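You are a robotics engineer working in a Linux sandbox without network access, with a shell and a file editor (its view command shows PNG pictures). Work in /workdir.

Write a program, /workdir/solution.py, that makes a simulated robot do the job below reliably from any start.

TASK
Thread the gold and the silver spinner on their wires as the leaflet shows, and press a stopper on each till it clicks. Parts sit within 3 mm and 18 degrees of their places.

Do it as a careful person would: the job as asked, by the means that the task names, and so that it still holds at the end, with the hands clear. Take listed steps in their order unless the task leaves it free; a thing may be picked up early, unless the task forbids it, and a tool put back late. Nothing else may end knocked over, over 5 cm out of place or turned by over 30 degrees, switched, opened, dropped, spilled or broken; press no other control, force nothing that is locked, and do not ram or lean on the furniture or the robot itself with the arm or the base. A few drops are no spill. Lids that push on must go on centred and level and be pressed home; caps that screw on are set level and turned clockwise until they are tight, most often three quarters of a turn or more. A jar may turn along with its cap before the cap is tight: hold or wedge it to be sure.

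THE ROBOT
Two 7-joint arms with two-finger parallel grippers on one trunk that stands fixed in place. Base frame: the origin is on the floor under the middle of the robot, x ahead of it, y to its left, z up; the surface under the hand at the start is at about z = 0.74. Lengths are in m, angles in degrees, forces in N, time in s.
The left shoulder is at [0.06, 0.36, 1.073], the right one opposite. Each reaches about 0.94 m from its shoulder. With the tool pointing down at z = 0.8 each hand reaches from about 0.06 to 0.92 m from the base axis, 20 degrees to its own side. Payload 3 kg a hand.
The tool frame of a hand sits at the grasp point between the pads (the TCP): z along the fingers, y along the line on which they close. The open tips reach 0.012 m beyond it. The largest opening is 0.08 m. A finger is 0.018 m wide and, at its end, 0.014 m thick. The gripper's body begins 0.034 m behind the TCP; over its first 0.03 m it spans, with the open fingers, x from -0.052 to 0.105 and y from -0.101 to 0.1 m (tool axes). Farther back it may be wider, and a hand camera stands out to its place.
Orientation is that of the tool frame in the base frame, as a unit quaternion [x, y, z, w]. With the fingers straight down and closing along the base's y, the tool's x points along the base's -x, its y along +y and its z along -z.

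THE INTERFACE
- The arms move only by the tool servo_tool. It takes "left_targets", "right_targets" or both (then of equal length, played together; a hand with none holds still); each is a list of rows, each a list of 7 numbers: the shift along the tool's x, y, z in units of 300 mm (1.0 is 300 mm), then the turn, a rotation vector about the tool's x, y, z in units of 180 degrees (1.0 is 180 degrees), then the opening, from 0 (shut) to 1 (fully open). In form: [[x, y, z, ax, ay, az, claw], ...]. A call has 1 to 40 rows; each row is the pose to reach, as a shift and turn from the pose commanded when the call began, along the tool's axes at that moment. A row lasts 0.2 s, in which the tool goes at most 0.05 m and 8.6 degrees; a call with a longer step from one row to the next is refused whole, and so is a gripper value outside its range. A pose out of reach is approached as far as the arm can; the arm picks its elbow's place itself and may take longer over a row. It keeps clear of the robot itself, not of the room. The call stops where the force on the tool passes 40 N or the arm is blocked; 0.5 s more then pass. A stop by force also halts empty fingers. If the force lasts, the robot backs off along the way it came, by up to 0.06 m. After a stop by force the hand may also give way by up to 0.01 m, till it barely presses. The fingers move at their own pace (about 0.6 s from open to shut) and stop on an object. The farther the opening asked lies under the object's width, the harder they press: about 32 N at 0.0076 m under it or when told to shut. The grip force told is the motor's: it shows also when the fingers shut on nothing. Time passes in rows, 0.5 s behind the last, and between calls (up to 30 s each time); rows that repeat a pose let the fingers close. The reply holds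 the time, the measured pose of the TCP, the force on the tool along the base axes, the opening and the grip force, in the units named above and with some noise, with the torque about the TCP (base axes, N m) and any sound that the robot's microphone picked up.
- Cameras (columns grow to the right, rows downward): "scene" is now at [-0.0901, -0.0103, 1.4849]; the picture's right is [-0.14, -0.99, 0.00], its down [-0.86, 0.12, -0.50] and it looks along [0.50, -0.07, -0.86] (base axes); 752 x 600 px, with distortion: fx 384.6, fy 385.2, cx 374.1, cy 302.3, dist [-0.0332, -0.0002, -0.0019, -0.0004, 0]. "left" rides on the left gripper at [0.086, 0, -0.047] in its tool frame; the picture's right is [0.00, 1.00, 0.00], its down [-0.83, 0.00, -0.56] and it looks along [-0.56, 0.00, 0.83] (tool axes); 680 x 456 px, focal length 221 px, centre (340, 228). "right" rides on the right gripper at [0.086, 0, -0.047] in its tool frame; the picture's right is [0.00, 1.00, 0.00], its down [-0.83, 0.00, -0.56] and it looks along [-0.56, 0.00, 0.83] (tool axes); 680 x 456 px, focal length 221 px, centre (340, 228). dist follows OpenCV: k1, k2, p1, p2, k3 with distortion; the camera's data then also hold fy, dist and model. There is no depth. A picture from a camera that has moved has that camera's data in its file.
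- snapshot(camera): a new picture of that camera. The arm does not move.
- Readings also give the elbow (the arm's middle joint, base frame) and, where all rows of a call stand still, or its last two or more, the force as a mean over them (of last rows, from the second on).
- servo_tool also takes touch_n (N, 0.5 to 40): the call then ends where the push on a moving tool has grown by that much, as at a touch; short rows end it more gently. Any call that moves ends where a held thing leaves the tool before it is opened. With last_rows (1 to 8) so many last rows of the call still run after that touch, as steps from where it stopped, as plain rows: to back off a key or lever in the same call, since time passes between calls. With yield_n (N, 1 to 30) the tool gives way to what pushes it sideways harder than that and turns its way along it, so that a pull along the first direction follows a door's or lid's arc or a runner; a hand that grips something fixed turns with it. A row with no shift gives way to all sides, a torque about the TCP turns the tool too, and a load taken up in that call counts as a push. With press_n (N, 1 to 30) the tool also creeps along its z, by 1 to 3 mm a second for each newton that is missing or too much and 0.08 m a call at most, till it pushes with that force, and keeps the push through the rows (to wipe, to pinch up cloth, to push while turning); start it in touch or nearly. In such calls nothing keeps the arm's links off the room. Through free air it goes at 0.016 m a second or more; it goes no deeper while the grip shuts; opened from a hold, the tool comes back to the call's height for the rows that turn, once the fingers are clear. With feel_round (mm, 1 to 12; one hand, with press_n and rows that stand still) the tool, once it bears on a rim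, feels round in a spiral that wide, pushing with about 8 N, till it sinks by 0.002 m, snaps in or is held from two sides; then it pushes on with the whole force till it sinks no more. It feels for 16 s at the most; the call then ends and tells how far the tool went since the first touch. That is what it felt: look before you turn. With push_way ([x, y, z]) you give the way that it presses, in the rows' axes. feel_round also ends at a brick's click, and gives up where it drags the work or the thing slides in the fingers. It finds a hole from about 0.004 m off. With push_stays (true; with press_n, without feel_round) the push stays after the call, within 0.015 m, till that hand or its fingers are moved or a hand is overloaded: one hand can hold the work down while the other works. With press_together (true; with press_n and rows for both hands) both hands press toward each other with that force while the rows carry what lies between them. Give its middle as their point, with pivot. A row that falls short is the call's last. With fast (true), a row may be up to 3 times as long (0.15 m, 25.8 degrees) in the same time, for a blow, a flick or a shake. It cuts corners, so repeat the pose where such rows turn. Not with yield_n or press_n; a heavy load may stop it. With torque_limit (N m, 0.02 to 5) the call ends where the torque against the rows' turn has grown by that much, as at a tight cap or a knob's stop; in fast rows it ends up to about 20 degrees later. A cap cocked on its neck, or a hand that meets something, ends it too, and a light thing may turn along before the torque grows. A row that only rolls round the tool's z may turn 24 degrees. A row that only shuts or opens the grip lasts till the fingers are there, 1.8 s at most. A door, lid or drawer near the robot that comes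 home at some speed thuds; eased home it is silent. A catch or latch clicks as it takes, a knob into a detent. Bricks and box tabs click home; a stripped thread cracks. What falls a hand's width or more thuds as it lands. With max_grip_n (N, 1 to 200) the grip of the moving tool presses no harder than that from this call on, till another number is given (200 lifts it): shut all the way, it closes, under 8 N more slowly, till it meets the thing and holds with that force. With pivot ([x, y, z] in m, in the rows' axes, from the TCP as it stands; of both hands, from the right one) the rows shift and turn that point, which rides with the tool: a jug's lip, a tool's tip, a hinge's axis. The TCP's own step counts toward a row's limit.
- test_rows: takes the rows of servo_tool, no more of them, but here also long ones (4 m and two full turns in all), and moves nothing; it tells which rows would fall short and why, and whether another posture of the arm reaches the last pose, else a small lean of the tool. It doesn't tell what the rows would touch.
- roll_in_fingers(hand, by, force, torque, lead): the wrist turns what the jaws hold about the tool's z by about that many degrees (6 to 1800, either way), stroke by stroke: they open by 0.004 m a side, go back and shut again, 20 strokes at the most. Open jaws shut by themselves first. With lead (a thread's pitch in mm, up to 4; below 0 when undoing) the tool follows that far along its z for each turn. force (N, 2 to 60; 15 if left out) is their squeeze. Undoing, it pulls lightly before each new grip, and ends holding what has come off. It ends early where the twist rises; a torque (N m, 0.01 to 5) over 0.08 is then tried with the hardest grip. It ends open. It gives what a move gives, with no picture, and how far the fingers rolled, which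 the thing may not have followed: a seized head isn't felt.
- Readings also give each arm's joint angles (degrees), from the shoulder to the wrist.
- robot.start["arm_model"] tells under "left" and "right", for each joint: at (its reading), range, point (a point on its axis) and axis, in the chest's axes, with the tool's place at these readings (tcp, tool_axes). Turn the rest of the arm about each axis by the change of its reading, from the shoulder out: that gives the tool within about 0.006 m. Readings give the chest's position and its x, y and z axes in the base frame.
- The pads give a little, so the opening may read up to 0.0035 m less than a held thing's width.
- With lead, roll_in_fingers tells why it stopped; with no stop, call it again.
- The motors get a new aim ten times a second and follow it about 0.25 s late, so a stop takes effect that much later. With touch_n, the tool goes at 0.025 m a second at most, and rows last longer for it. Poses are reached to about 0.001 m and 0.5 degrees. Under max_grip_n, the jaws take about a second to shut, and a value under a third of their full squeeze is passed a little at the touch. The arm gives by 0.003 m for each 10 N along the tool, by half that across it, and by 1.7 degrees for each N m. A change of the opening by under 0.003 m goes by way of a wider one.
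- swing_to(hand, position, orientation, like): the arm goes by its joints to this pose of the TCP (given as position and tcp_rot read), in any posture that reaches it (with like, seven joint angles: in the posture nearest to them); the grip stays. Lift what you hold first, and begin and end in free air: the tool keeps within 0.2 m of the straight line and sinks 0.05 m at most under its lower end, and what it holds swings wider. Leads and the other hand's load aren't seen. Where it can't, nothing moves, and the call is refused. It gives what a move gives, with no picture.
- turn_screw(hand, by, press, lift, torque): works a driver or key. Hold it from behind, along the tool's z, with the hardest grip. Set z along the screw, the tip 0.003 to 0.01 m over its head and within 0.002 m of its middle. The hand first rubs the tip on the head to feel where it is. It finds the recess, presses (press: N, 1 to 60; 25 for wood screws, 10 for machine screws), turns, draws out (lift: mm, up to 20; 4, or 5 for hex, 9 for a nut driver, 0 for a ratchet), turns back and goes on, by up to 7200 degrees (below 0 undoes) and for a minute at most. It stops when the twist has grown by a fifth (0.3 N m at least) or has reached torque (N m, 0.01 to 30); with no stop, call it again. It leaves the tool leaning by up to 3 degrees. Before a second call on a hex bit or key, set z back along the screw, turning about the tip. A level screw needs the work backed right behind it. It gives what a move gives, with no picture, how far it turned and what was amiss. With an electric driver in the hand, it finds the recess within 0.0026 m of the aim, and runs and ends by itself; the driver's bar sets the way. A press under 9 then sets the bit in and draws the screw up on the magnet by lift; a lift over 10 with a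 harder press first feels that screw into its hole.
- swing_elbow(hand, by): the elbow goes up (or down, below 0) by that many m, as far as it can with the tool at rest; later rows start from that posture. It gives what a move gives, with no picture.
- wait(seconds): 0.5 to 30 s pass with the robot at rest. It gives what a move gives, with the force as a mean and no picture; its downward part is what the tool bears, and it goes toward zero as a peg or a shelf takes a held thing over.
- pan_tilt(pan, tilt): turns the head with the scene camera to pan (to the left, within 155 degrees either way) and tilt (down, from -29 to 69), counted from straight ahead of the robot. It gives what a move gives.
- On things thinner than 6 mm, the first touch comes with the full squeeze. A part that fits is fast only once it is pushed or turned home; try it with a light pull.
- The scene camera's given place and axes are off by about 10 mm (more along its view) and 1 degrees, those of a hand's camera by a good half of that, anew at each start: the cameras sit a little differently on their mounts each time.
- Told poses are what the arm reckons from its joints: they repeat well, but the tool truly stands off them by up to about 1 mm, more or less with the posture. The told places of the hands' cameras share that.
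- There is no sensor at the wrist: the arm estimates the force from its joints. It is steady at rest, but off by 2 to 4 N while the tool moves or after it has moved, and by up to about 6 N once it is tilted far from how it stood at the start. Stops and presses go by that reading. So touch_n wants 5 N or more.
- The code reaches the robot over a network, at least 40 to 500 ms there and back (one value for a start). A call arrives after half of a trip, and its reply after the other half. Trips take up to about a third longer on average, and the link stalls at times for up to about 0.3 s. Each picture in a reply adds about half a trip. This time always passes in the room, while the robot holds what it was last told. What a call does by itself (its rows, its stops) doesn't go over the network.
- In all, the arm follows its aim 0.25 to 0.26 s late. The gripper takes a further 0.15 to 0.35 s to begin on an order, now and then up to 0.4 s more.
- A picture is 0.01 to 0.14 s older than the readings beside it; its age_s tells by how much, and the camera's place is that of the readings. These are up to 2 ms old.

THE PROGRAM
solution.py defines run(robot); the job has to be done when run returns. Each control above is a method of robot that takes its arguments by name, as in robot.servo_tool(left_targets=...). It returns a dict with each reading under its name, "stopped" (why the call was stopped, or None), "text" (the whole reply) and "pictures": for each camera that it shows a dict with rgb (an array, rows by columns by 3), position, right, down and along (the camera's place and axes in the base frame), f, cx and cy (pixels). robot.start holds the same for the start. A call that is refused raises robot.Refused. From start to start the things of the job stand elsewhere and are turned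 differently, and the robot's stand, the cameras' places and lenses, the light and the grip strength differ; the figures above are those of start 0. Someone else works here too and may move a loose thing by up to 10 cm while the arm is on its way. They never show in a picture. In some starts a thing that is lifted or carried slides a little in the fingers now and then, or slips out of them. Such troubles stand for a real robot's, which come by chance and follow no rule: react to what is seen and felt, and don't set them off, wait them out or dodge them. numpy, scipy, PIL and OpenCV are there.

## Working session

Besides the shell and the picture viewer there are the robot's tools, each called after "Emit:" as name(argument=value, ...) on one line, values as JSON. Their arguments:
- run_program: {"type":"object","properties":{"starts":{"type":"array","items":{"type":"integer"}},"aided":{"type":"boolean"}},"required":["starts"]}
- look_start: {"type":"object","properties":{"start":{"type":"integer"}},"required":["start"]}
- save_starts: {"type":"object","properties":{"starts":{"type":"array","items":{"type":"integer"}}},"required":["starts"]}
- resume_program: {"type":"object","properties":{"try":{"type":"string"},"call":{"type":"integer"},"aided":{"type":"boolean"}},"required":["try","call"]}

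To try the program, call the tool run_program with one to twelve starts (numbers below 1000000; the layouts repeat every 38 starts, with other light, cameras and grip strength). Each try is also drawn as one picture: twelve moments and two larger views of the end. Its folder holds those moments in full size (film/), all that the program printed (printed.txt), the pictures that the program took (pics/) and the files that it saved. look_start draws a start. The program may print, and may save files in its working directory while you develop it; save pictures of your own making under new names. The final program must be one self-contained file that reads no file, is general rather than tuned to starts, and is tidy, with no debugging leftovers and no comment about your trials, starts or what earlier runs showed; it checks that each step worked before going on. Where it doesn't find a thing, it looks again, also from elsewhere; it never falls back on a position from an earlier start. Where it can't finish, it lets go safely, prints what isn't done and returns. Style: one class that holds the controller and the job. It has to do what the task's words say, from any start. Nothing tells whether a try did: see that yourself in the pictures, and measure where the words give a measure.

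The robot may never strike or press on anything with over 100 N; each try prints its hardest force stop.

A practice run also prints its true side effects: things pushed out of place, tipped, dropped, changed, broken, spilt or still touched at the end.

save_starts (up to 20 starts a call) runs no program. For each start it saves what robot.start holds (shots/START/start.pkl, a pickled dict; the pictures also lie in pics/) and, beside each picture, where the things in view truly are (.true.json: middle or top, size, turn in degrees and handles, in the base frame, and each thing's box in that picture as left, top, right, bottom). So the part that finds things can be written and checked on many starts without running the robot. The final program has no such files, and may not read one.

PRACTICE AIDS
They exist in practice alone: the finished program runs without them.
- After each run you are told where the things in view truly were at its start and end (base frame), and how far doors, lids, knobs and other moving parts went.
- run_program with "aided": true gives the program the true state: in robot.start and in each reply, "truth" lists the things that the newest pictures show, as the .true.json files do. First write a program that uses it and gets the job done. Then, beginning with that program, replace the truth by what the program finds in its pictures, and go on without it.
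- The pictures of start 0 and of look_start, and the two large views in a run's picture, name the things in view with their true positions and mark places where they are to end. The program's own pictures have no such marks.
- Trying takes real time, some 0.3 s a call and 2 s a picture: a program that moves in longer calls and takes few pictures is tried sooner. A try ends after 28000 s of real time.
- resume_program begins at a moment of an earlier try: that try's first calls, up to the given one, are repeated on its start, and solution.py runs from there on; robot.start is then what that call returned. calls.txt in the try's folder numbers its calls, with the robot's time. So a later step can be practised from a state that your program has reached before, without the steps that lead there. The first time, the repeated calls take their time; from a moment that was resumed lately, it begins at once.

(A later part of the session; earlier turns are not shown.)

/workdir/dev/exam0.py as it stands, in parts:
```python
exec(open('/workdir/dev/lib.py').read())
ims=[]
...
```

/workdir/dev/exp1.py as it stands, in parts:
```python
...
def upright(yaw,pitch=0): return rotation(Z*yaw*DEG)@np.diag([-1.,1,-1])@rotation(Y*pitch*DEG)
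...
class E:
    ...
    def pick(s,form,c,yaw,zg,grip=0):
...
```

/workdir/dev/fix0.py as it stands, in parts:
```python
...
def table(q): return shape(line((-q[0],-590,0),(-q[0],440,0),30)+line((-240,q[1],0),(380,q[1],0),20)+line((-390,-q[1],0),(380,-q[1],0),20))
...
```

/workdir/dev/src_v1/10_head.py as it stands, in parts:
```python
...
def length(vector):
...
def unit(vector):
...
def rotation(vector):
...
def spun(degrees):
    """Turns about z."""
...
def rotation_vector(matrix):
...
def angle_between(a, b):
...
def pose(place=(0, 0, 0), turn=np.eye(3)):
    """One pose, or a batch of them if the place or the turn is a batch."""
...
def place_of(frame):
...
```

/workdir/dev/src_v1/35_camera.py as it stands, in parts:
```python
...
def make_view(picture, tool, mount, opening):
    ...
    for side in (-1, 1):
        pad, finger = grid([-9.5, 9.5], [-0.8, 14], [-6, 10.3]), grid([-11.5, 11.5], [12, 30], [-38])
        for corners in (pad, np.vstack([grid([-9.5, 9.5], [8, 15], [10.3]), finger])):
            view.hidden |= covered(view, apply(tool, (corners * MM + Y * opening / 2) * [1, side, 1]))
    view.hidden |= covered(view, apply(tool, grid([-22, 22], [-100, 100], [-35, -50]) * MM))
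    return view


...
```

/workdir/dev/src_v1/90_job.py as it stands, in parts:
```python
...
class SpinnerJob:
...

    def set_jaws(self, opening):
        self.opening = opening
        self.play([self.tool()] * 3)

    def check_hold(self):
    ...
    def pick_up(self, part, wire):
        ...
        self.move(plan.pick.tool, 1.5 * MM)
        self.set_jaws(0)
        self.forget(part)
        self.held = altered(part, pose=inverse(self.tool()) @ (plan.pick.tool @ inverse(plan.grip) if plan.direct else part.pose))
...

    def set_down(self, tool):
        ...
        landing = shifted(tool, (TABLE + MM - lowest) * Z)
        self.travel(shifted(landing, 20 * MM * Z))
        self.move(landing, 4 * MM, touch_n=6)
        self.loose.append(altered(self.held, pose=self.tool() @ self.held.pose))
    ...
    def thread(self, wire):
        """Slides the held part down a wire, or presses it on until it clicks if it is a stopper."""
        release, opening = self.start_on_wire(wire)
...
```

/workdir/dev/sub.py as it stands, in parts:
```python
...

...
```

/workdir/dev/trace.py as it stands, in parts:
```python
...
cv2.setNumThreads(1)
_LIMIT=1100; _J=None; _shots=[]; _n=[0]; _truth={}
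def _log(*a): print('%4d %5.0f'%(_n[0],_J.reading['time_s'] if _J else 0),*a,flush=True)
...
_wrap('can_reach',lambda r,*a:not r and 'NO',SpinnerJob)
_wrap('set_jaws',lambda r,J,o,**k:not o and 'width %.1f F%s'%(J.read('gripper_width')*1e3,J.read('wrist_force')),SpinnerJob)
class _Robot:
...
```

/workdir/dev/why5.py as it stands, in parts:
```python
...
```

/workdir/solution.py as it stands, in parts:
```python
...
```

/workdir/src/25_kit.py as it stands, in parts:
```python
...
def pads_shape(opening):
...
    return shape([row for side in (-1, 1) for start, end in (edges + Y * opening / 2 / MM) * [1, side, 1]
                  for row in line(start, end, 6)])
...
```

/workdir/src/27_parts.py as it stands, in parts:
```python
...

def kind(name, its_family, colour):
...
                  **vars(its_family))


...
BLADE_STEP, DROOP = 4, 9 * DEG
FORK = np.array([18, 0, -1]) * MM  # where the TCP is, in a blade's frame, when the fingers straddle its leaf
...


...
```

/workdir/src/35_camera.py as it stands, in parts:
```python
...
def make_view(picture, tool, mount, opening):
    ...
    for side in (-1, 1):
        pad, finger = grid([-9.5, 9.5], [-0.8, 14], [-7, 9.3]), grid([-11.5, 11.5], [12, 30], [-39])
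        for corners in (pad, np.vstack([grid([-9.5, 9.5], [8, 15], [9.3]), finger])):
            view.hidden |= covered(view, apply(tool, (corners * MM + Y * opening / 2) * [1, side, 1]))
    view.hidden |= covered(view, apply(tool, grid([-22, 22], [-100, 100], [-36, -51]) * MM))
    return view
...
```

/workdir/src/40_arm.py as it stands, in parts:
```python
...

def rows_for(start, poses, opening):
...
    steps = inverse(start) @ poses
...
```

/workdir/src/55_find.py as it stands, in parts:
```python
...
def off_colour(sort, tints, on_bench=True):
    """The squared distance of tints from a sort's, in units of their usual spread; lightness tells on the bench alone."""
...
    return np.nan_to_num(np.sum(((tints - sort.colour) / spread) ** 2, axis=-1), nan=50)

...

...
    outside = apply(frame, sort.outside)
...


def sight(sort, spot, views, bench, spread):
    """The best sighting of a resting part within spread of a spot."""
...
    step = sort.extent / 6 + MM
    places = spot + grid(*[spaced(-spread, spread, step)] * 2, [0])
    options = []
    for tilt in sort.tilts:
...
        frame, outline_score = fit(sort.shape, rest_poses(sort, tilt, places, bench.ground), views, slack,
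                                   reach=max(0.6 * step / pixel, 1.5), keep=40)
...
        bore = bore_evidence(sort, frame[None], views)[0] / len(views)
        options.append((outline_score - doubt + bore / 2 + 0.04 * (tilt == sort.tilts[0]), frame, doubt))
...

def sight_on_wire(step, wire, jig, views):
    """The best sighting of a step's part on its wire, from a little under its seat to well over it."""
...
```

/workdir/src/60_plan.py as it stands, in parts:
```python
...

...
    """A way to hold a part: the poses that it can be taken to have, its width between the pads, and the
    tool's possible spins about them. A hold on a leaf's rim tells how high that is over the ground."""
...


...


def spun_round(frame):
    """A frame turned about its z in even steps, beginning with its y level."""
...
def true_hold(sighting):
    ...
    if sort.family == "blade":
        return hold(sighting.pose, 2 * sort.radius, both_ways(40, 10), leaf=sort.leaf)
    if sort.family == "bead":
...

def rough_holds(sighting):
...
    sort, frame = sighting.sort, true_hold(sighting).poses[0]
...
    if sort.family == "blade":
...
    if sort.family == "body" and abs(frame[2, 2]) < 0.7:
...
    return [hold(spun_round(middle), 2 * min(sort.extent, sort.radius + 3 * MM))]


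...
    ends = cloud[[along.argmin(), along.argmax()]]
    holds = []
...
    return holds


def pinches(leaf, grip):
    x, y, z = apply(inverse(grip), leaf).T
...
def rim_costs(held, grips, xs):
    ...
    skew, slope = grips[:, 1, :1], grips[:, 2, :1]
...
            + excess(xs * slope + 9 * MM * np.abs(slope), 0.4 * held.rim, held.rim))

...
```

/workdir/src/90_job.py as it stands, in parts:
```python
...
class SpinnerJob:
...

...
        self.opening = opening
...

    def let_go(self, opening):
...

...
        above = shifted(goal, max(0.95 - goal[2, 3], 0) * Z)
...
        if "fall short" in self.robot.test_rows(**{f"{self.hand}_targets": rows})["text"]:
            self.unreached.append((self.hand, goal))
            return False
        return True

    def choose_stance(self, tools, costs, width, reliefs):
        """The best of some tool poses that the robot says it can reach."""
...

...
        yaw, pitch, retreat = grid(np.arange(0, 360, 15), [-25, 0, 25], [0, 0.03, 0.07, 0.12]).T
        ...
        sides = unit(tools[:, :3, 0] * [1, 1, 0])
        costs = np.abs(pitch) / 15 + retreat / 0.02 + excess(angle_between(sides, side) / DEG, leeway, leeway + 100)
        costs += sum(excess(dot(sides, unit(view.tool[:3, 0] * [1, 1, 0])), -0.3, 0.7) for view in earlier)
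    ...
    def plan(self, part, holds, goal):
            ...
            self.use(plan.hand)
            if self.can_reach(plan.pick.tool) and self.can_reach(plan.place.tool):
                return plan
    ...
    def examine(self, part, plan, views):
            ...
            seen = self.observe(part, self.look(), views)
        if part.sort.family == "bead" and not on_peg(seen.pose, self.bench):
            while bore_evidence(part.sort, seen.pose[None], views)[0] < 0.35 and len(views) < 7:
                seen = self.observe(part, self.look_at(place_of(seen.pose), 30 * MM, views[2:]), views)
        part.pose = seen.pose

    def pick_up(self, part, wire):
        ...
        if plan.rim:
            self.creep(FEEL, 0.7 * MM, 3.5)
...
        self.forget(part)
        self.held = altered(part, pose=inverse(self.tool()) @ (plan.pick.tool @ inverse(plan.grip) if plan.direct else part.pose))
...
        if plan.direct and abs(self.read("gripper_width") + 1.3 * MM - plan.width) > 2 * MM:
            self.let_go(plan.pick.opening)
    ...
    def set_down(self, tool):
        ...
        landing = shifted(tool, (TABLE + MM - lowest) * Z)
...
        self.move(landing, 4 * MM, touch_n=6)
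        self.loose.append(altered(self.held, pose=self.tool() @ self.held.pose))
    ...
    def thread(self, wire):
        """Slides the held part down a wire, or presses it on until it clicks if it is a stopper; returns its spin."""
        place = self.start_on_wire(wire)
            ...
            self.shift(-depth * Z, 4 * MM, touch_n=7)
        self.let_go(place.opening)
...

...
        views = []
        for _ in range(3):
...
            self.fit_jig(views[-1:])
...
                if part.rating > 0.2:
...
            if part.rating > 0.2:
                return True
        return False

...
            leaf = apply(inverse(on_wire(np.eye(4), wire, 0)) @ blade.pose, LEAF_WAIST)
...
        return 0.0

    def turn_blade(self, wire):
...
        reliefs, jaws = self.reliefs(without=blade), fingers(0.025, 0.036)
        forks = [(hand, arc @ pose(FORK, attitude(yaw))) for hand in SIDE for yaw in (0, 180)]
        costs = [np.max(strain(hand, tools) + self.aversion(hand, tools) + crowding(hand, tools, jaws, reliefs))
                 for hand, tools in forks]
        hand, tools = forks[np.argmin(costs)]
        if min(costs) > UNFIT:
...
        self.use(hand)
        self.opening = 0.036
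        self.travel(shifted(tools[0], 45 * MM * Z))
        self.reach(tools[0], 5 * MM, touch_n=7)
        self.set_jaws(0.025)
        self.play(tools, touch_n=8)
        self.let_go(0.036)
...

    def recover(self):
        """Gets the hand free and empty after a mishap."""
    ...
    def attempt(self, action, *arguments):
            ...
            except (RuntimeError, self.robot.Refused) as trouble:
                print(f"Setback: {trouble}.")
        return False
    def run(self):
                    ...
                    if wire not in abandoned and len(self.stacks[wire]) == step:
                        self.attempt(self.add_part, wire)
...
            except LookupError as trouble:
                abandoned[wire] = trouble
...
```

View /workdir/dev/m.png

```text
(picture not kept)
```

```bash
cd /workdir && export OMP_NUM_THREADS=1 && cat > /tmp/e.py <<'EOF'
exec(open('/workdir/dev/sub.py').read())
# mount height
cut('25','    edges = np.array','    return shape([row for side','''    edges = np.array([[(9.5, 2, 9.1), (9.5, 7, 9.1)], [(9.5, 9.08, 7), (9.5, 9.08, -4.5)],
                      [(7.5, 8.15, -5.9), (-6.5, 8.15, -5.9)], [(-8.1, 2, -5.9), (-8.1, 7, -5.9)]])
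''')
sub('35','[-6, 10.3]), grid([-11.5, 11.5], [12, 30], [-38])','[-7, 9.3]), grid([-11.5, 11.5], [12, 30], [-39])')
sub('35','[8, 15], [10.3])','[8, 15], [9.3])'); sub('35','[-35, -50]','[-36, -51]')
# turns past half a turn
cut('40','def rows_for',None,'''def rows_for(start, poses, opening):
    """The rows that lead through poses; their turns keep growing past half a turn."""
    steps = inverse(start) @ poses
    turns = rotation_vector(turn_of(steps))
    for earlier, turn in itertools.pairwise(turns):
        if length(turn - earlier) > np.pi:
            turn -= 2 * np.pi * unit(turn)
    return np.column_stack([place_of(steps) / 0.3, turns / np.pi, np.full(len(steps), opening / 0.08)]).tolist()


''')
cut('90','    def can_reach','    def choose_stance','''    def can_reach(self, goal):
        """Asks the robot whether the hand gets to a tool pose from above."""
        above = shifted(goal, max(0.95 - goal[2, 3], 0) * Z)
        rows = rows_for(self.tool(), np.array([*way(self.hand, self.tool(), above)[::-3][::-1], goal]), 0.04)
        if "fall short" in self.robot.test_rows(**{f"{self.hand}_targets": rows})["text"]:
            self.unreached.append((self.hand, goal))
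            return False
        return True

''')
sub('90','self.can_reach(plan.pick.tool, plan.place.tool)','self.can_reach(plan.pick.tool) and self.can_reach(plan.place.tool)')
# metals
sub('55','''    spread = [0.15 if on_bench else np.inf, 0.1, 0.14] + 0.15 * np.abs(sort.colour)
''','''    spread = ([0.15 if on_bench else np.inf, 0.1, 0.14] + 0.15 * np.abs(sort.colour)) * (1 + sort.gleam * np.array([1.5, 0, 0.3]))
''')
sub('27','''def kind(name, its_family, colour):
    """A kind of part; its colour is its usual tint against the table."""
    return Record(name=f"{name} {its_family.family}", colour=np.array(colour), **vars(its_family))
''','''def kind(name, its_family, colour):
    """A kind of part; its colour is its usual tint against the table, which varies more if it gleams."""
    return Record(name=f"{name} {its_family.family}", colour=np.array(colour), gleam=its_family.family == "blade",
                  **vars(its_family))
''')
cut('55','def sight(sort','        bore = bore_evidence','''def hovering(sort, frame, ground):
    """How far a pose has a part over the ground; below zero, how far it has it sunk."""
    outside = apply(frame, sort.outside)
    sunk = TABLE + ground[cells(outside)].min() * MM - outside[:, 2].min()
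    return -sunk if sunk > 0 else max(headroom(ground, outside) - MM, 0)


def sight(sort, spot, views, bench, spread):
    """The best sighting of a resting part within spread of a spot."""
    closest = min(views, key=lambda view: project(view, spot)[1])
    pixel, ray = project(closest, spot)[1] / closest.f, spot - place_of(closest.camera)
    step = sort.extent / 6 + MM
    places = spot + grid(*[spaced(-spread, spread, step)] * 2, [0])
    options = []
    for tilt in sort.tilts:
        slack = np.array([4 * MM, 4 * MM, *((3 * MM, 0.3, 0.3) if len(sort.leaf) else (0.6 * MM, 0, 0)), 0.2])
        frame, outline_score = fit(sort.shape, rest_poses(sort, tilt, places, bench.ground), views, slack,
                                   reach=max(0.6 * step / pixel, 1.5), keep=40)
        for _ in range(2):
            if abs(lift := hovering(sort, frame, bench.ground)) > 0.5 * MM and len(sort.leaf):
                frame, outline_score = fit(sort.shape, shifted(frame, -lift * ray / ray[2]), views,
                                           slack * [1, 1, 0, 1, 1, 1], reach=2)
        doubt = 0.02 * max(abs(hovering(sort, frame, bench.ground)) / MM - 2, 0)
''')
# holds
cut('60','def hold(poses','def spun_round','''def hold(poses, width, spins=(0,), waist=0.0, leaf=np.empty((0, 3)), rim=0.0):
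    """A way to hold a part: the poses that it can be taken to have, its width between the pads, and the
    tool's possible spins about them. A hold on a leaf's rim tells how high that is over the ground."""
    return Record(poses=np.reshape(poses, (-1, 4, 4)), width=width, spins=spins, waist=waist, leaf=leaf, rim=rim)


def both_ways(most, step):
    return np.add.outer([0, 180], spaced(-most, most, step)).ravel()


''')
sub('60','hold(sighting.pose[None], 2 * sort.radius, spaced(-40, 40, 10), leaf=sort.leaf)','hold(sighting.pose, 2 * sort.radius, both_ways(40, 10), leaf=sort.leaf)')
cut('60','def rough_holds','def pinches','''def rough_holds(sighting):
    """Holds that are only good for laying a part elsewhere; their poses are about upright, whatever the part's is."""
    sort, frame = sighting.sort, true_hold(sighting).poses[0]
    middle = pose(apply(frame, sort.waist * Z), spun(np.arctan2(-frame[0, 1], frame[1, 1]) / DEG))
    if sort.family == "blade":
        return [hold(rolled, 2 * sort.radius + 2 * MM, both_ways(40, 10), leaf=apply(inverse(rolled) @ frame, sort.leaf))
                for rolled in middle @ pose(MM * Z, rotation(np.outer([0, -13, 13], DEG * X)))] + rim_holds(sighting, middle)
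    if sort.family == "body" and abs(frame[2, 2]) < 0.7:
        return [hold(middle, 2 * sort.radius + 2 * MM, both_ways(40, 10))]
    return [hold(spun_round(middle), 2 * min(sort.extent, sort.radius + 3 * MM))]


def rim_holds(blade, upright):
    """The holds across a blade's leaf and from end to end; for the latter the finger at the lower end is lower."""
    cloud, sides = cloud_of(blade), apply(blade.pose, LEAF_WAIST + np.outer([-0.5, 0.5], LEAF_WIDTH * Y))
    along = cloud @ upright[:3, 0]
    ends = cloud[[along.argmin(), along.argmax()]]
    holds = []
    for (one, other), spins in ((sides, both_ways(30, 10)), (ends, both_ways(15, 5))):
        low, span = min(one[2], other[2]), (other - one) * [1, 1, 0.25]
        level = unit(np.cross(span, Z))
        frame = pose([*(one + other)[:2] / 2, cloud[:, 2].min() / 2 + low / 2 + FEEL],
                     np.column_stack([level, unit(span), np.cross(level, unit(span))]))
        holds.append(hold(frame, length(span), spins, rim=max(low - cloud[:, 2].min(), 0.7 * MM)))
    return holds


''')
sub('60','''    return (excess(np.abs(xs) + np.abs(skew) * held.width / 2, 4 * MM, 7.5 * MM)
''','''    return (1 + 3 * MM / held.rim + excess(np.abs(xs) + np.abs(skew) * held.width / 2, 4 * MM, 7.5 * MM)
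''')
sub('90','''            self.creep(FEEL, 0.7 * MM, 3.5)
''','''            self.creep(FEEL, 0.7 * MM, 3.5)
            self.shift(min(0.3 * MM + plan.rim / 2, 2 * MM) * Z)
''')
sub('90','''    def set_jaws(self, opening):
        self.opening = opening
        self.play([self.tool()] * 3)
''','''    def set_jaws(self, opening, **options):
        self.opening = opening
        self.play([self.tool()] * 3, **options)
''')
sub('90','self.set_jaws(0)\n','self.set_jaws(0, max_grip_n=8 if plan.rim else 200)\n')
sub('90','''        self.travel(shifted(landing, 20 * MM * Z))
''','''        self.travel(shifted(landing, (15 * MM + self.held.sort.extent) * Z))
''')
sub('/workdir/dev/trace.py',"lambda r,J,o:not o","lambda r,J,o,**k:not o")
# looking from a side
sub('90','''    def look_at(self, place, height, earlier=(), shunned=Z):
        """A view of a place with the tool that high over it, from another side than in the earlier views."""''','''    def look_at(self, place, height, earlier=(), side=X, leeway=180):
        """A view of a place with the tool that high over it: from within some degrees of a side, but unlike the earlier ones."""''')
sub('90','excess(dot(sides, shunned), 0.3, 1.5)','excess(angle_between(sides, side) / DEG, leeway, leeway + 100)')
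cut('90','    def inspect','    def recover','''    def inspect(self, wire, step, spin=0.0):
        """Tells whether a step's part shows on its wire, and notes how it and the blade sit; spin is the blade's."""
        views = []
        for _ in range(3):
            tip = on_wire(self.bench.jig, wire, WIRE_TIP, spin)
            views.append(self.look_at(place_of(tip), 30 * MM, views, tip[:3, 0], 105 if step < BLADE_STEP else 20))
            self.fit_jig(views[-1:])
            for seen_step in sorted({min(step, BLADE_STEP), step}):
                part = sight_on_wire(seen_step, wire, self.bench.jig, views[-1:])
                if part.rating > 0.2:
                    self.stacks[wire][seen_step:seen_step + 1] = [altered(part, pose=inverse(self.bench.jig) @ part.pose)]
            if part.rating > 0.2:
                return True
        return False

    def blade_spin(self, wire):
        """By how many degrees a wire's blade, if it has one, is turned from pointing outward."""
        for blade in self.stacks[wire][BLADE_STEP:]:
            leaf = apply(inverse(on_wire(np.eye(4), wire, 0)) @ blade.pose, LEAF_WAIST)
            return np.arctan2(leaf[1], leaf[0]) / DEG
        return 0.0

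    def turn_blade(self, wire):
        """Swings a wire's blade toward pointing outward, with the open fingers as a fork."""
        blade, spin = self.stacks[wire][BLADE_STEP], self.blade_spin(wire)
        aim = spin - np.clip(spin, -90, 90)
        arc = on_wire(self.bench.jig, wire, blade.pose[2, 3], spaced(spin, aim - FORK_LAG * np.sign(spin), 5))
        reliefs, jaws = self.reliefs(without=blade), fingers(0.025, 0.036)
        forks = [(hand, arc @ pose(FORK, attitude(yaw))) for hand in SIDE for yaw in (0, 180)]
        costs = [np.max(strain(hand, tools) + self.aversion(hand, tools) + crowding(hand, tools, jaws, reliefs))
                 for hand, tools in forks]
        hand, tools = forks[np.argmin(costs)]
        if min(costs) > UNFIT:
            raise RuntimeError(f"there is no room to turn the {WIRES[wire]} blade")
        self.use(hand)
        self.opening = 0.036
        self.travel(shifted(tools[0], 45 * MM * Z))
        self.reach(tools[0], 5 * MM, touch_n=7)
        self.set_jaws(0.025)
        self.play(tools, touch_n=8)
        self.let_go(0.036)
        self.inspect(wire, BLADE_STEP, aim)

    def add_part(self, wire):
        """One try at putting the next part on a wire."""
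        step = len(self.stacks[wire])
        sort = STEPS[step][wire]
        if abs(self.read("joint angles")[2]) > 25:
            self.withdraw(HOME)
        plan = self.pick_up(self.locate(sort), wire)
        if not plan.direct:
            self.set_down(plan.place.tool)
        elif not self.inspect(wire, step, self.thread(wire) * (step == BLADE_STEP)):
            self.lost[sort.name] = place_of(on_wire(self.bench.jig, wire, 0))
            raise RuntimeError(f"the {sort.name} isn't on its wire")

''')
sub('90','''        self.let_go(place.opening)
''','''        self.let_go(place.opening)
        return place.spin
''')
sub('90','or presses it on until it clicks if it is a stopper."""','or presses it on until it clicks if it is a stopper; returns its spin."""')
sub('90','''                        self.attempt(self.add_part, wire)
''','''                        self.attempt(self.add_part, wire)
                for _ in range(6):
                    if abs(self.blade_spin(wire)) > 8:
                        self.attempt(self.turn_blade, wire)
''')
sub('27','when the fingers straddle its leaf\n','when the fingers straddle its leaf\nFORK_LAG = 8  # the degrees by which the leaf trails the fingers that swing it\n')
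EOF
python /tmp/e.py; python dev/exam0.py 019_start2:gold:72:89 019_start7:gold:115:125 019_start7:gold:0:48 019_start2:gold:190:201 019_start2:gold:0:59 019_start9:silver:0:97 019_start13:silver:170:184| cut -c1-90;  python dev/wire0.py 015_start0 015_start1
```

```text
019_start2:gold:72:89 0.48 32.04283794500952 -8.809892671917064 [-1.4   0.49 -0.81] {'cent
019_start7:gold:115:125 0.44 120.92492885025155 -12.291236380270249 [ 0.69 -0.22 -0.5 ] {'
019_start7:gold:0:48 0.40 122.92026327411939 -14.663102372855127 [-0.04 -1.34 -0.46] {'cen
019_start2:gold:190:201 0.54 33.79877429294194 -2.752982102274324 [-1.25 -0.14 -1.38] {'ce
019_start2:gold:0:59 0.46 52.07900920620786 0.5436577386218784 [ 0.03 -0.   -1.47] {'centr
019_start9:silver:0:97 0.46 44.48522952257683 -15.125943341278042 [-0.43 -0.16 -1.1 ] {'ce
019_start13:silver:170:184 0.40 117.85347921682471 10.6226479059909 [ 0.83  0.86 -0.62] {'
```

View /workdir/dev/m.png

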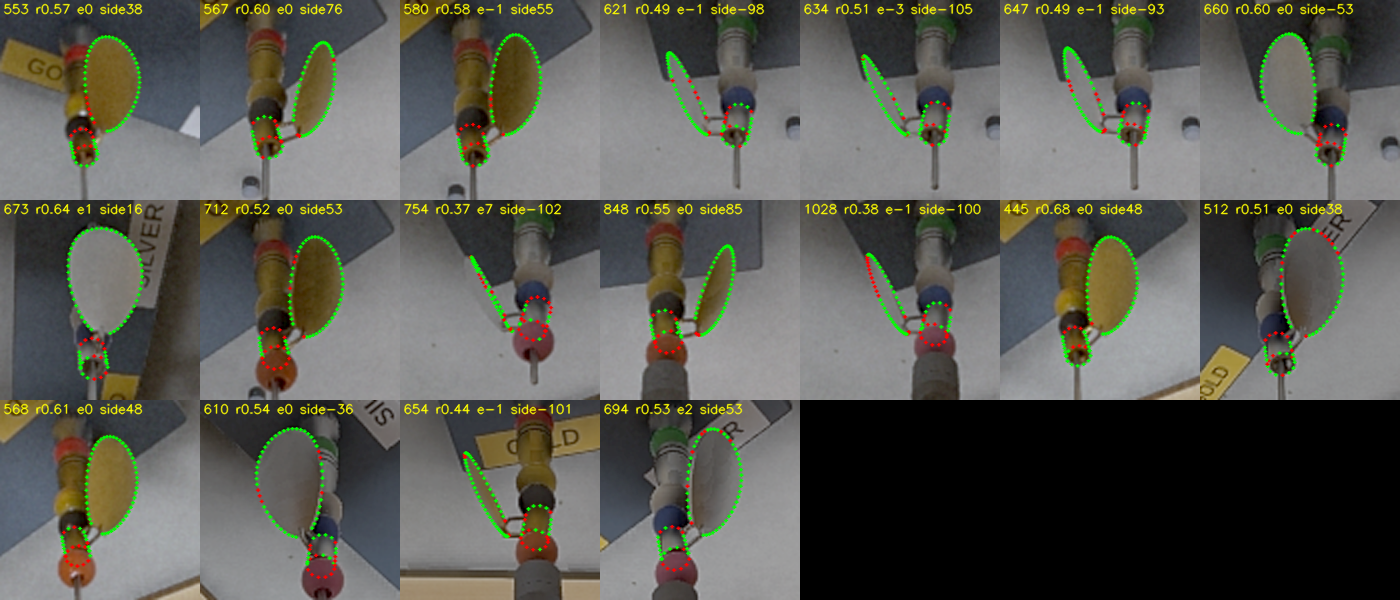

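```bash
cd /workdir && export OMP_NUM_THREADS=1 && cat > /tmp/e.py <<'EOF'
exec(open('/workdir/dev/sub.py').read())
sub('90','105 if step < BLADE_STEP else 20','105 if step < BLADE_STEP else 45')
cut('90','        if part.sort.family == "bead" and not on_peg','        part.pose = seen.pose','''        while len(views) < 7 and in_doubt(seen, views, self.bench):
            seen = self.observe(part, self.look_at(middle_of(seen), 30 * MM, views[2:]), views)
''')
sub('55','def sight_on_wire','''def in_doubt(sighting, views, bench):
    """Whether it takes a look from another side to tell which way a resting part's bore runs."""
    sort, tilted = sighting.sort, sighting.pose[2, 2] < 0.95
    bore_tells = (sort.family == "bead" and not on_peg(sighting.pose, bench)) or (sort.family == "stopper" and tilted)
    return (tilted and len(views) < 4) or (bore_tells and bore_evidence(sort, sighting.pose[None], views)[0] < 0.35)


def sight_on_wire''')
EOF
python /tmp/e.py; python dev/why5.py 13:sil 7:gold 2:gold 22:sil 29:gold 21:sil 9:sil 15:gold 11:gold 6:sil 35:gold| awk '{print $1,$2,$3,$4,$5,$6,$7,$10,$11,$NF}'; sed -i 's/_LIMIT=1100/_LIMIT=1300/' dev/trace.py; cat src/*.py dev/trace.py > solution.py
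cat > dev/rep.py <<'EOF'
exec(open('/workdir/dev/lib.py').read())
import re
for d in sorted(sum((glob.glob('runs/'+a+'*') for a in sys.argv[1:]),[])):
    L=open(d+'/out.txt').read().split('\n'); o=[]; cur=''; 
    for l in L:
        if '=====' in l:
            name=l.split('===== ')[1]
            if name==cur and 'stop' not in name: o.append('again %s@%s'%(name,l.split()[0]))
            cur=name; n=l.split()[0]
        elif l.startswith(('Setback','Not','Trace')) or 'Error' in l: o.append('[%s] %s'%(n,l.replace('Setback: ','')[:110]))
        elif ' END ' in l: o.insert(0,' '.join(l.split()))
    dz=[float(x) for x in re.findall(r' dz(\S+)',' '.join(L))]
    print(d[5:],'; '.join(o),'| NO',sum('can_reach NO' in l for l in L),'miss',sum('creep False' in l for l in L),'dz %.1f..%.1f'%(min(dz+[0]),max(dz+[0])))
EOF
```

```text
13:sil r c10.5(2.9,0.1) p0>0 w52 o[-2. 9.] p0 roll2 1s
7:gold l c12.2(2.6,0.2) p2>0 w23 o[-0. 8.] p2 roll-3 1s
2:gold l c12.9(9.4,0.1) p0>0 w24 o[0. 9.] p0 roll1 2s
22:sil r c4.3(1.5,0.6) p0>0 w9 o[2. 9.] p0 roll13 0s
29:gold l c4.7(0.1,0.3) p-10>-10 w52 o[2. 9.] p-10 roll2 2s
21:sil r c5.9(1.2,0.2) p-10>-10 w52 o[3. 9.] p-10 roll2 3s
9:sil r c19.2(3.9,0.1) p-10>-10 w52 o[5. 9.] p-10 roll2 1s
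15:gold l c18.5(10.8,0.1) p20>20 w24 o[-1. 7.] p20 roll-0 1s
11:gold l c9.9(2.1,0.2) p-20>-20 w52 o[5. 9.] p-20 roll2 2s
6:sil r c5.8(1.1,0.3) p0>0 w52 o[2. 7.] p-0 roll2 1s
35:gold l c3.4(0.9,0.1) p10>10 w53 o[-2. 7.] p10 roll-1 0s
```

Emit:
run_program(starts=[13,7,2,22,20,4], aided=true)

```text
start 13: the program ran to its end; ended at 1261 s after 826 calls; force stops 0; side effects: none; picture: runs/022_start13/film.png
truly, at the start (base frame, m): spinner jig middle [0.52, 0.056, 0.811], turned -115.0 degrees; red bead middle [0.757, 0.132, 0.747], turned -118.0 degrees; brass spinner body middle [0.551, 0.194, 0.753], turned 121.0 degrees; yellow bead middle [0.763, 0.05, 0.746], turned 104.0 degrees; black bead middle [0.668, 0.227, 0.76], turned 83.0 degrees; gold spinner blade middle [0.63, 0.398, 0.748], turned -126.0 degrees; orange bead middle [0.606, 0.295, 0.76], turned 83.0 degrees; green bead middle [0.578, -0.326, 0.747], turned 106.0 degrees; nickel spinner body middle [0.564, -0.26, 0.762], turned 41.0 degrees; white bead middle [0.758, -0.321, 0.746], turned 51.0 degrees; blue bead middle [0.676, -0.13, 0.76], turned -92.0 degrees; silver spinner blade middle [0.768, -0.143, 0.744], turned -101.0 degrees; pink bead middle [0.604, -0.187, 0.76], turned -92.0 degrees; wire stopper middle [0.506, 0.201, 0.746], turned -180.0 degrees; wire stopper middle [0.742, 0.003, 0.746], turned -60.0 degrees; gold spinner board middle [0.631, 0.292, 0.769], turned -97.0 degrees
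truly, at the end (base frame, m): spinner jig middle [0.52, 0.056, 0.811], turned -115.0 degrees; red bead middle [0.543, 0.107, 0.794], turned -124.0 degrees; brass spinner body middle [0.544, 0.106, 0.815], turned 115.0 degrees; yellow bead middle [0.543, 0.107, 0.834], turned 99.0 degrees; black bead middle [0.543, 0.106, 0.845], turned 77.0 degrees; gold spinner blade middle [0.548, 0.116, 0.84], turned 66.0 degrees; orange bead middle [0.543, 0.107, 0.867], turned 90.0 degrees; green bead middle [0.497, 0.007, 0.794], turned 100.0 degrees; nickel spinner body middle [0.498, 0.006, 0.815], turned 21.0 degrees; white bead middle [0.498, 0.007, 0.834], turned 49.0 degrees; blue bead middle [0.497, 0.006, 0.845], turned -84.0 degrees; silver spinner blade middle [0.766, -0.153, 0.744], turned -99.0 degrees; wire stopper middle [0.506, 0.201, 0.746], turned -180.0 degrees; wire stopper middle [0.543, 0.106, 0.881], turned -61.0 degrees

start 7: the program ran to its end; ended at 1345 s after 783 calls; force stops 0; side effects: none; picture: runs/022_start7/film.png
truly, at the start (base frame, m): spinner jig middle [0.673, 0.024, 0.811], turned -179.0 degrees; red bead middle [0.507, 0.243, 0.747], turned 3.0 degrees; brass spinner body middle [0.534, 0.064, 0.753], turned -168.0 degrees; yellow bead middle [0.709, 0.223, 0.755], turned 80.0 degrees; black bead middle [0.683, 0.139, 0.76], turned 93.0 degrees; gold spinner blade middle [0.573, 0.07, 0.747], turned 77.0 degrees; orange bead middle [0.61, 0.196, 0.76], turned 93.0 degrees; green bead middle [0.748, -0.074, 0.747], turned 102.0 degrees; nickel spinner body middle [0.641, -0.249, 0.762], turned -172.0 degrees; white bead middle [0.698, -0.038, 0.746], turned -124.0 degrees; blue bead middle [0.669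, -0.201, 0.76], turned -80.0 degrees; silver spinner blade middle [0.533, -0.099, 0.744], turned 160.0 degrees; pink bead middle [0.611, -0.272, 0.76], turned -80.0 degrees; wire stopper middle [0.681, 0.341, 0.746], turned 2.0 degrees; wire stopper middle [0.643, -0.1, 0.746], turned -23.0 degrees; silver spinner board middle [0.635, -0.268, 0.769], turned -80.0 degrees
truly, at the end (base frame, m): spinner jig middle [0.673, 0.024, 0.811], turned -179.0 degrees; red bead middle [0.728, 0.026, 0.794], turned 2.0 degrees; brass spinner body middle [0.728, 0.025, 0.815], turned -172.0 degrees; gold spinner blade middle [0.576, 0.069, 0.747], turned 75.0 degrees; orange bead middle [0.61, 0.196, 0.76], turned 93.0 degrees; green bead middle [0.618, 0.023, 0.794], turned 104.0 degrees; nickel spinner body middle [0.618, 0.023, 0.815], turned -166.0 degrees; white bead middle [0.618, 0.024, 0.834], turned -124.0 degrees; blue bead middle [0.618, 0.023, 0.845], turned -75.0 degrees; silver spinner blade middle [0.607, 0.023, 0.84], turned 178.0 degrees; pink bead middle [0.617, 0.023, 0.867], turned -80.0 degrees; wire stopper middle [0.681, 0.341, 0.746], turned 2.0 degrees; wire stopper middle [0.618, 0.023, 0.881], turned -18.0 degrees

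start 2: the program ran to its end; ended at 1037 s after 709 calls; force stops 0; side effects: none; picture: runs/022_start2/film.png
truly, at the start (base frame, m): spinner jig middle [0.532, -0.015, 0.811], turned -17.0 degrees; red bead middle [0.654, 0.384, 0.747], turned -108.0 degrees; brass spinner body middle [0.745, 0.155, 0.753], turned 33.0 degrees; yellow bead middle [0.751, 0.331, 0.746], turned 20.0 degrees; black bead middle [0.681, 0.196, 0.76], turned 92.0 degrees; gold spinner blade middle [0.595, 0.154, 0.748], turned 165.0 degrees; orange bead middle [0.609, 0.254, 0.76], turned 92.0 degrees; green bead middle [0.7, -0.146, 0.756], turned -158.0 degrees; nickel spinner body middle [0.555, -0.364, 0.753], turned 39.0 degrees; white bead middle [0.754, -0.14, 0.746], turned 115.0 degrees; blue bead middle [0.67, -0.152, 0.76], turned -95.0 degrees; silver spinner blade middle [0.745, -0.224, 0.744], turned 41.0 degrees; pink bead middle [0.595, -0.206, 0.76], turned -95.0 degrees; wire stopper middle [0.712, -0.006, 0.746], turned -51.0 degrees; wire stopper middle [0.731, -0.372, 0.746], turned 36.0 degrees; gold spinner board middle [0.634, 0.255, 0.769], turned -88.0 degrees
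truly, at the end (base frame, m): spinner jig middle [0.532, -0.015, 0.811], turned -17.0 degrees; red bead middle [0.48, 0.002, 0.794], turned -114.0 degrees; brass spinner body middle [0.48, 0.001, 0.815], turned 44.0 degrees; yellow bead middle [0.479, 0.002, 0.834], turned 20.0 degrees; black bead middle [0.48, 0.001, 0.845], turned 87.0 degrees; gold spinner blade middle [0.469, 0.004, 0.84], turned 166.0 degrees; orange bead middle [0.48, 0.002, 0.867], turned 91.0 degrees; green bead middle [0.585, -0.031, 0.794], turned -160.0 degrees; nickel spinner body middle [0.586, -0.031, 0.815], turned 41.0 degrees; white bead middle [0.585, -0.03, 0.834], turned 112.0 degrees; silver spinner blade middle [0.596, -0.034, 0.84], turned -15.0 degrees; wire stopper middle [0.48, 0.001, 0.881], turned -49.0 degrees; wire stopper middle [0.585, -0.031, 0.881], turned 36.0 degrees

start 22: the program ran to its end; ended at 977 s after 718 calls; force stops 0; side effects: none; picture: runs/022_start22/film.png
truly, at the start (base frame, m): spinner jig middle [0.651, -0.026, 0.811], turned 17.0 degrees; red bead middle [0.625, 0.288, 0.756], turned -77.0 degrees; brass spinner body middle [0.81, 0.213, 0.753], turned -13.0 degrees; yellow bead middle [0.768, 0.254, 0.755], turned 159.0 degrees; black bead middle [0.733, 0.137, 0.76], turned 90.0 degrees; gold spinner blade middle [0.782, 0.149, 0.748], turned -133.0 degrees; orange bead middle [0.663, 0.197, 0.76], turned 90.0 degrees; green bead middle [0.794, -0.117, 0.747], turned 162.0 degrees; nickel spinner body middle [0.758, -0.124, 0.753], turned 42.0 degrees; white bead middle [0.565, -0.122, 0.746], turned 43.0 degrees; blue bead middle [0.74, -0.222, 0.76], turned -81.0 degrees; silver spinner blade middle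 [0.681, -0.412, 0.747], turned -24.0 degrees; pink bead middle [0.68, -0.292, 0.76], turned -81.0 degrees; wire stopper middle [0.763, 0.322, 0.746], turned 124.0 degrees; wire stopper middle [0.584, -0.373, 0.746], turned 144.0 degrees; silver spinner board middle [0.704, -0.288, 0.769], turned -81.0 degrees
truly, at the end (base frame, m): spinner jig middle [0.651, -0.026, 0.811], turned 17.0 degrees; red bead middle [0.598, -0.043, 0.794], turned -78.0 degrees; brass spinner body middle [0.599, -0.043, 0.815], turned -9.0 degrees; yellow bead middle [0.599, -0.043, 0.834], turned 153.0 degrees; black bead middle [0.599, -0.042, 0.845], turned 88.0 degrees; gold spinner blade middle [0.588, -0.046, 0.84], turned -163.0 degrees; orange bead middle [0.598, -0.043, 0.867], turned 85.0 degrees; green bead middle [0.703, -0.011, 0.794], turned 164.0 degrees; nickel spinner body middle [0.704, -0.01, 0.815], turned 39.0 degrees; white bead middle [0.704, -0.01, 0.834], turned 47.0 degrees; blue bead middle [0.704, -0.011, 0.845], turned -120.0 degrees; silver spinner blade middle [0.715, -0.007, 0.84], turned 17.0 degrees; pink bead middle [0.704, -0.01, 0.867], turned -78.0 degrees; wire stopper middle [0.598, -0.042, 0.881], turned 126.0 degrees; wire stopper middle [0.704, -0.01, 0.881], turned 133.0 degrees

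start 20: the program ran to its end; ended at 1290 s after 905 calls; force stops 0; side effects: none; picture: runs/022_start20/film.png
truly, at the start (base frame, m): spinner jig middle [0.543, -0.133, 0.811], turned -142.0 degrees; red bead middle [0.729, 0.18, 0.756], turned -163.0 degrees; brass spinner body middle [0.75, 0.108, 0.753], turned -70.0 degrees; yellow bead middle [0.534, 0.09, 0.746], turned 123.0 degrees; black bead middle [0.703, 0.04, 0.76], turned 96.0 degrees; gold spinner blade middle [0.617, 0.251, 0.744], turned -7.0 degrees; orange bead middle [0.627, 0.092, 0.76], turned 96.0 degrees; green bead middle [0.673, -0.56, 0.747], turned 137.0 degrees; nickel spinner body middle [0.524, -0.313, 0.753], turned 23.0 degrees; white bead middle [0.524, -0.492, 0.746], turned 116.0 degrees; blue bead middle [0.702, -0.33, 0.76], turned -91.0 degrees; silver spinner blade middle [0.756, -0.115, 0.744], turned -107.0 degrees; pink bead middle [0.632, -0.39, 0.76], turned -91.0 degrees; wire stopper middle [0.658, 0.138, 0.755], turned -135.0 degrees; wire stopper middle [0.488, -0.383, 0.746], turned -95.0 degrees; gold spinner board middle [0.652, 0.094, 0.769], turned -84.0 degrees
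truly, at the end (base frame, m): spinner jig middle [0.507, -0.192, 0.811], turned -143.0 degrees; brass spinner body middle [0.55, -0.159, 0.815], turned -74.0 degrees; yellow bead middle [0.551, -0.158, 0.834], turned 130.0 degrees; black bead middle [0.551, -0.159, 0.845], turned 96.0 degrees; gold spinner blade middle [0.559, -0.151, 0.84], turned 40.0 degrees; green bead middle [0.462, -0.225, 0.794], turned 134.0 degrees; nickel spinner body middle [0.462, -0.225, 0.815], turned 21.0 degrees; white bead middle [0.462, -0.224, 0.834], turned 115.0 degrees; blue bead middle [0.463, -0.225, 0.845], turned -93.0 degrees; silver spinner blade middle [0.743, -0.152, 0.744], turned -103.0 degrees; pink bead middle [0.632, -0.39, 0.76], turned -91.0 degrees; wire stopper middle [0.551, -0.158, 0.881], turned 46.0 degrees; wire stopper middle [0.488, -0.383, 0.746], turned -95.0 degrees

start 4: the program ran to its end; ended at 1770 s after 1244 calls; force stops 3, the hardest at 45 N; side effects: spin stop0 is still touched; picture: runs/022_start4/film.png
truly, at the start (base frame, m): spinner jig middle [0.676, -0.148, 0.811], turned -145.0 degrees; red bead middle [0.738, 0.19, 0.756], turned 68.0 degrees; brass spinner body middle [0.616, -0.031, 0.753], turned -52.0 degrees; yellow bead middle [0.811, 0.142, 0.755], turned 136.0 degrees; black bead middle [0.78, 0.053, 0.76], turned 90.0 degrees; gold spinner blade middle [0.652, 0.142, 0.748], turned 40.0 degrees; orange bead middle [0.71, 0.114, 0.76], turned 90.0 degrees; green bead middle [0.833, -0.536, 0.747], turned -23.0 degrees; nickel spinner body middle [0.843, -0.421, 0.753], turned -140.0 degrees; white bead middle [0.706, -0.528, 0.746], turned -21.0 degrees; blue bead middle [0.77, -0.325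, 0.76], turned -88.0 degrees; silver spinner blade middle [0.845, -0.463, 0.744], turned -87.0 degrees; pink bead middle [0.702, -0.386, 0.76], turned -88.0 degrees; wire stopper middle [0.843, 0.194, 0.746], turned 89.0 degrees; wire stopper middle [0.862, -0.338, 0.746], turned 101.0 degrees; gold spinner board middle [0.735, 0.113, 0.769], turned -90.0 degrees
truly, at the end (base frame, m): spinner jig middle [0.674, -0.134, 0.811], turned -155.0 degrees; brass spinner body middle [0.724, -0.111, 0.815], turned -61.0 degrees; gold spinner blade middle [0.733, -0.118, 0.84], turned -36.0 degrees; silver spinner blade middle [0.614, -0.16, 0.84], turned -169.0 degrees; wire stopper middle [0.717, -0.063, 0.746], turned -42.0 degrees
```

```bash
cd /workdir && python dev/rep.py 022
```

```text
022_start13 826 1261 END cpu 282 [7, 4]; [159] the jig has been moved.; again nickel body@166; [431] the silver blade is not in the fingers.; again silver blade@476; [476] the silver blade isn't where it was seen.; again silver blade@505; [505] the silver blade is not in the fingers.; again silver blade@595; [595] the silver blade isn't where it was seen.; again silver blade@615; [615] the silver blade isn't where it was seen.; again silver blade@642; [642] the silver blade isn't where it was seen.; again silver blade@690; [690] the silver blade isn't where it was seen.; again silver blade@716; [716] the silver blade isn't where it was seen.; [783] Not done: the silver spinner, from step 5 on (too many tries). | NO 0 miss 3 dz -1.2..2.0
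022_start2 709 1037 END cpu 171 [7, 7]; again gold blade@417 | NO 0 miss 3 dz -2.0..1.9
022_start20 905 1290 END cpu 260 [7, 4]; [428] the silver blade is not in the fingers.; again silver blade@472; [472] the silver blade isn't where it was seen.; again silver blade@492; [492] the silver blade isn't where it was seen.; again silver blade@511; [511] the silver blade is not in the fingers.; again silver blade@570; [570] the silver blade is not in the fingers.; again silver blade@610; [610] the silver blade is not in the fingers.; again silver blade@660; [660] the silver blade is not in the fingers.; again silver blade@700; [700] the silver blade is not in the fingers.; [793] the grey stopper isn't where it was seen.; [806] the grey stopper isn't where it was seen.; [828] the grey stopper isn't where it was seen.; [851] Not done: the silver spinner, from step 5 on (too many tries). | NO 0 miss 7 dz -1.7..0.9
022_start22 718 977 END cpu 166 [7, 7]; again gold blade@399 | NO 0 miss 4 dz -0.9..1.5
022_start4 1244 1770 END cpu 241 [7, 6]; [156] the right hand didn't arrive (stopped in row 5 (right hand): the force on the tool changed by as much as was a; again nickel body@173; [173] the right hand didn't arrive (stopped in row 5 (right hand): the force on the tool changed by as much as was a; again nickel body@190; [190] the right hand didn't arrive (stopped in row 6 (right hand): the force on the tool changed by as much as was a; again nickel body@207; [207] the right hand didn't arrive (stopped in row 6 (right hand): the force on the tool changed by as much as was a; again nickel body@246; [246] the right hand didn't arrive (stopped in row 5 (right hand): the force on the tool changed by as much as was a; again nickel body@287; [427] the jig has been moved.; again white bead@434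; [434] the jig has been moved.; again white bead@439; again gold blade@624; again silver blade@736; [918] the stopper didn't click.; [1007] the grey stopper isn't where it was seen.; [1014] there is no room for the right hand.; [1014] the right hand was stopped on its way (stopped in row 15 (right hand): the force on the tool passed its limit ; [1014] the right hand was stopped on its way (stopped in row 4 (right hand): the force on the tool passed its limit a; [1014] the right hand was stopped on its way (stopped in row 3 (right hand): the force on the tool passed its limit a; [1155] there is no room for the right hand.; [1213] the grey stopper isn't where it was seen.; [1221] the jig has been moved.; [1241] there is no way to grip the grey stopper.; [1241] Not done: the silver spinner, from step 7 on (too many tries). | NO 9 miss 3 dz -1.2..1.9
022_start7 783 1345 END cpu 331 [4, 7]; [354] the gold blade isn't where it was seen.; again gold blade@367; [367] the gold blade isn't where it was seen.; again gold blade@396; [396] there is no way to grip the gold blade.; again gold blade@413; [413] the gold blade isn't where it was seen.; again gold blade@436; [436] there is no way to grip the gold blade.; again gold blade@446; [446] the gold blade is not in the fingers.; again gold blade@575; [575] the gold blade isn't where it was seen.; again gold blade@615; [615] the gold blade isn't where it was seen.; [739] Not done: the gold spinner, from step 5 on (too many tries). | NO 0 miss 2 dz -1.3..1.4
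```

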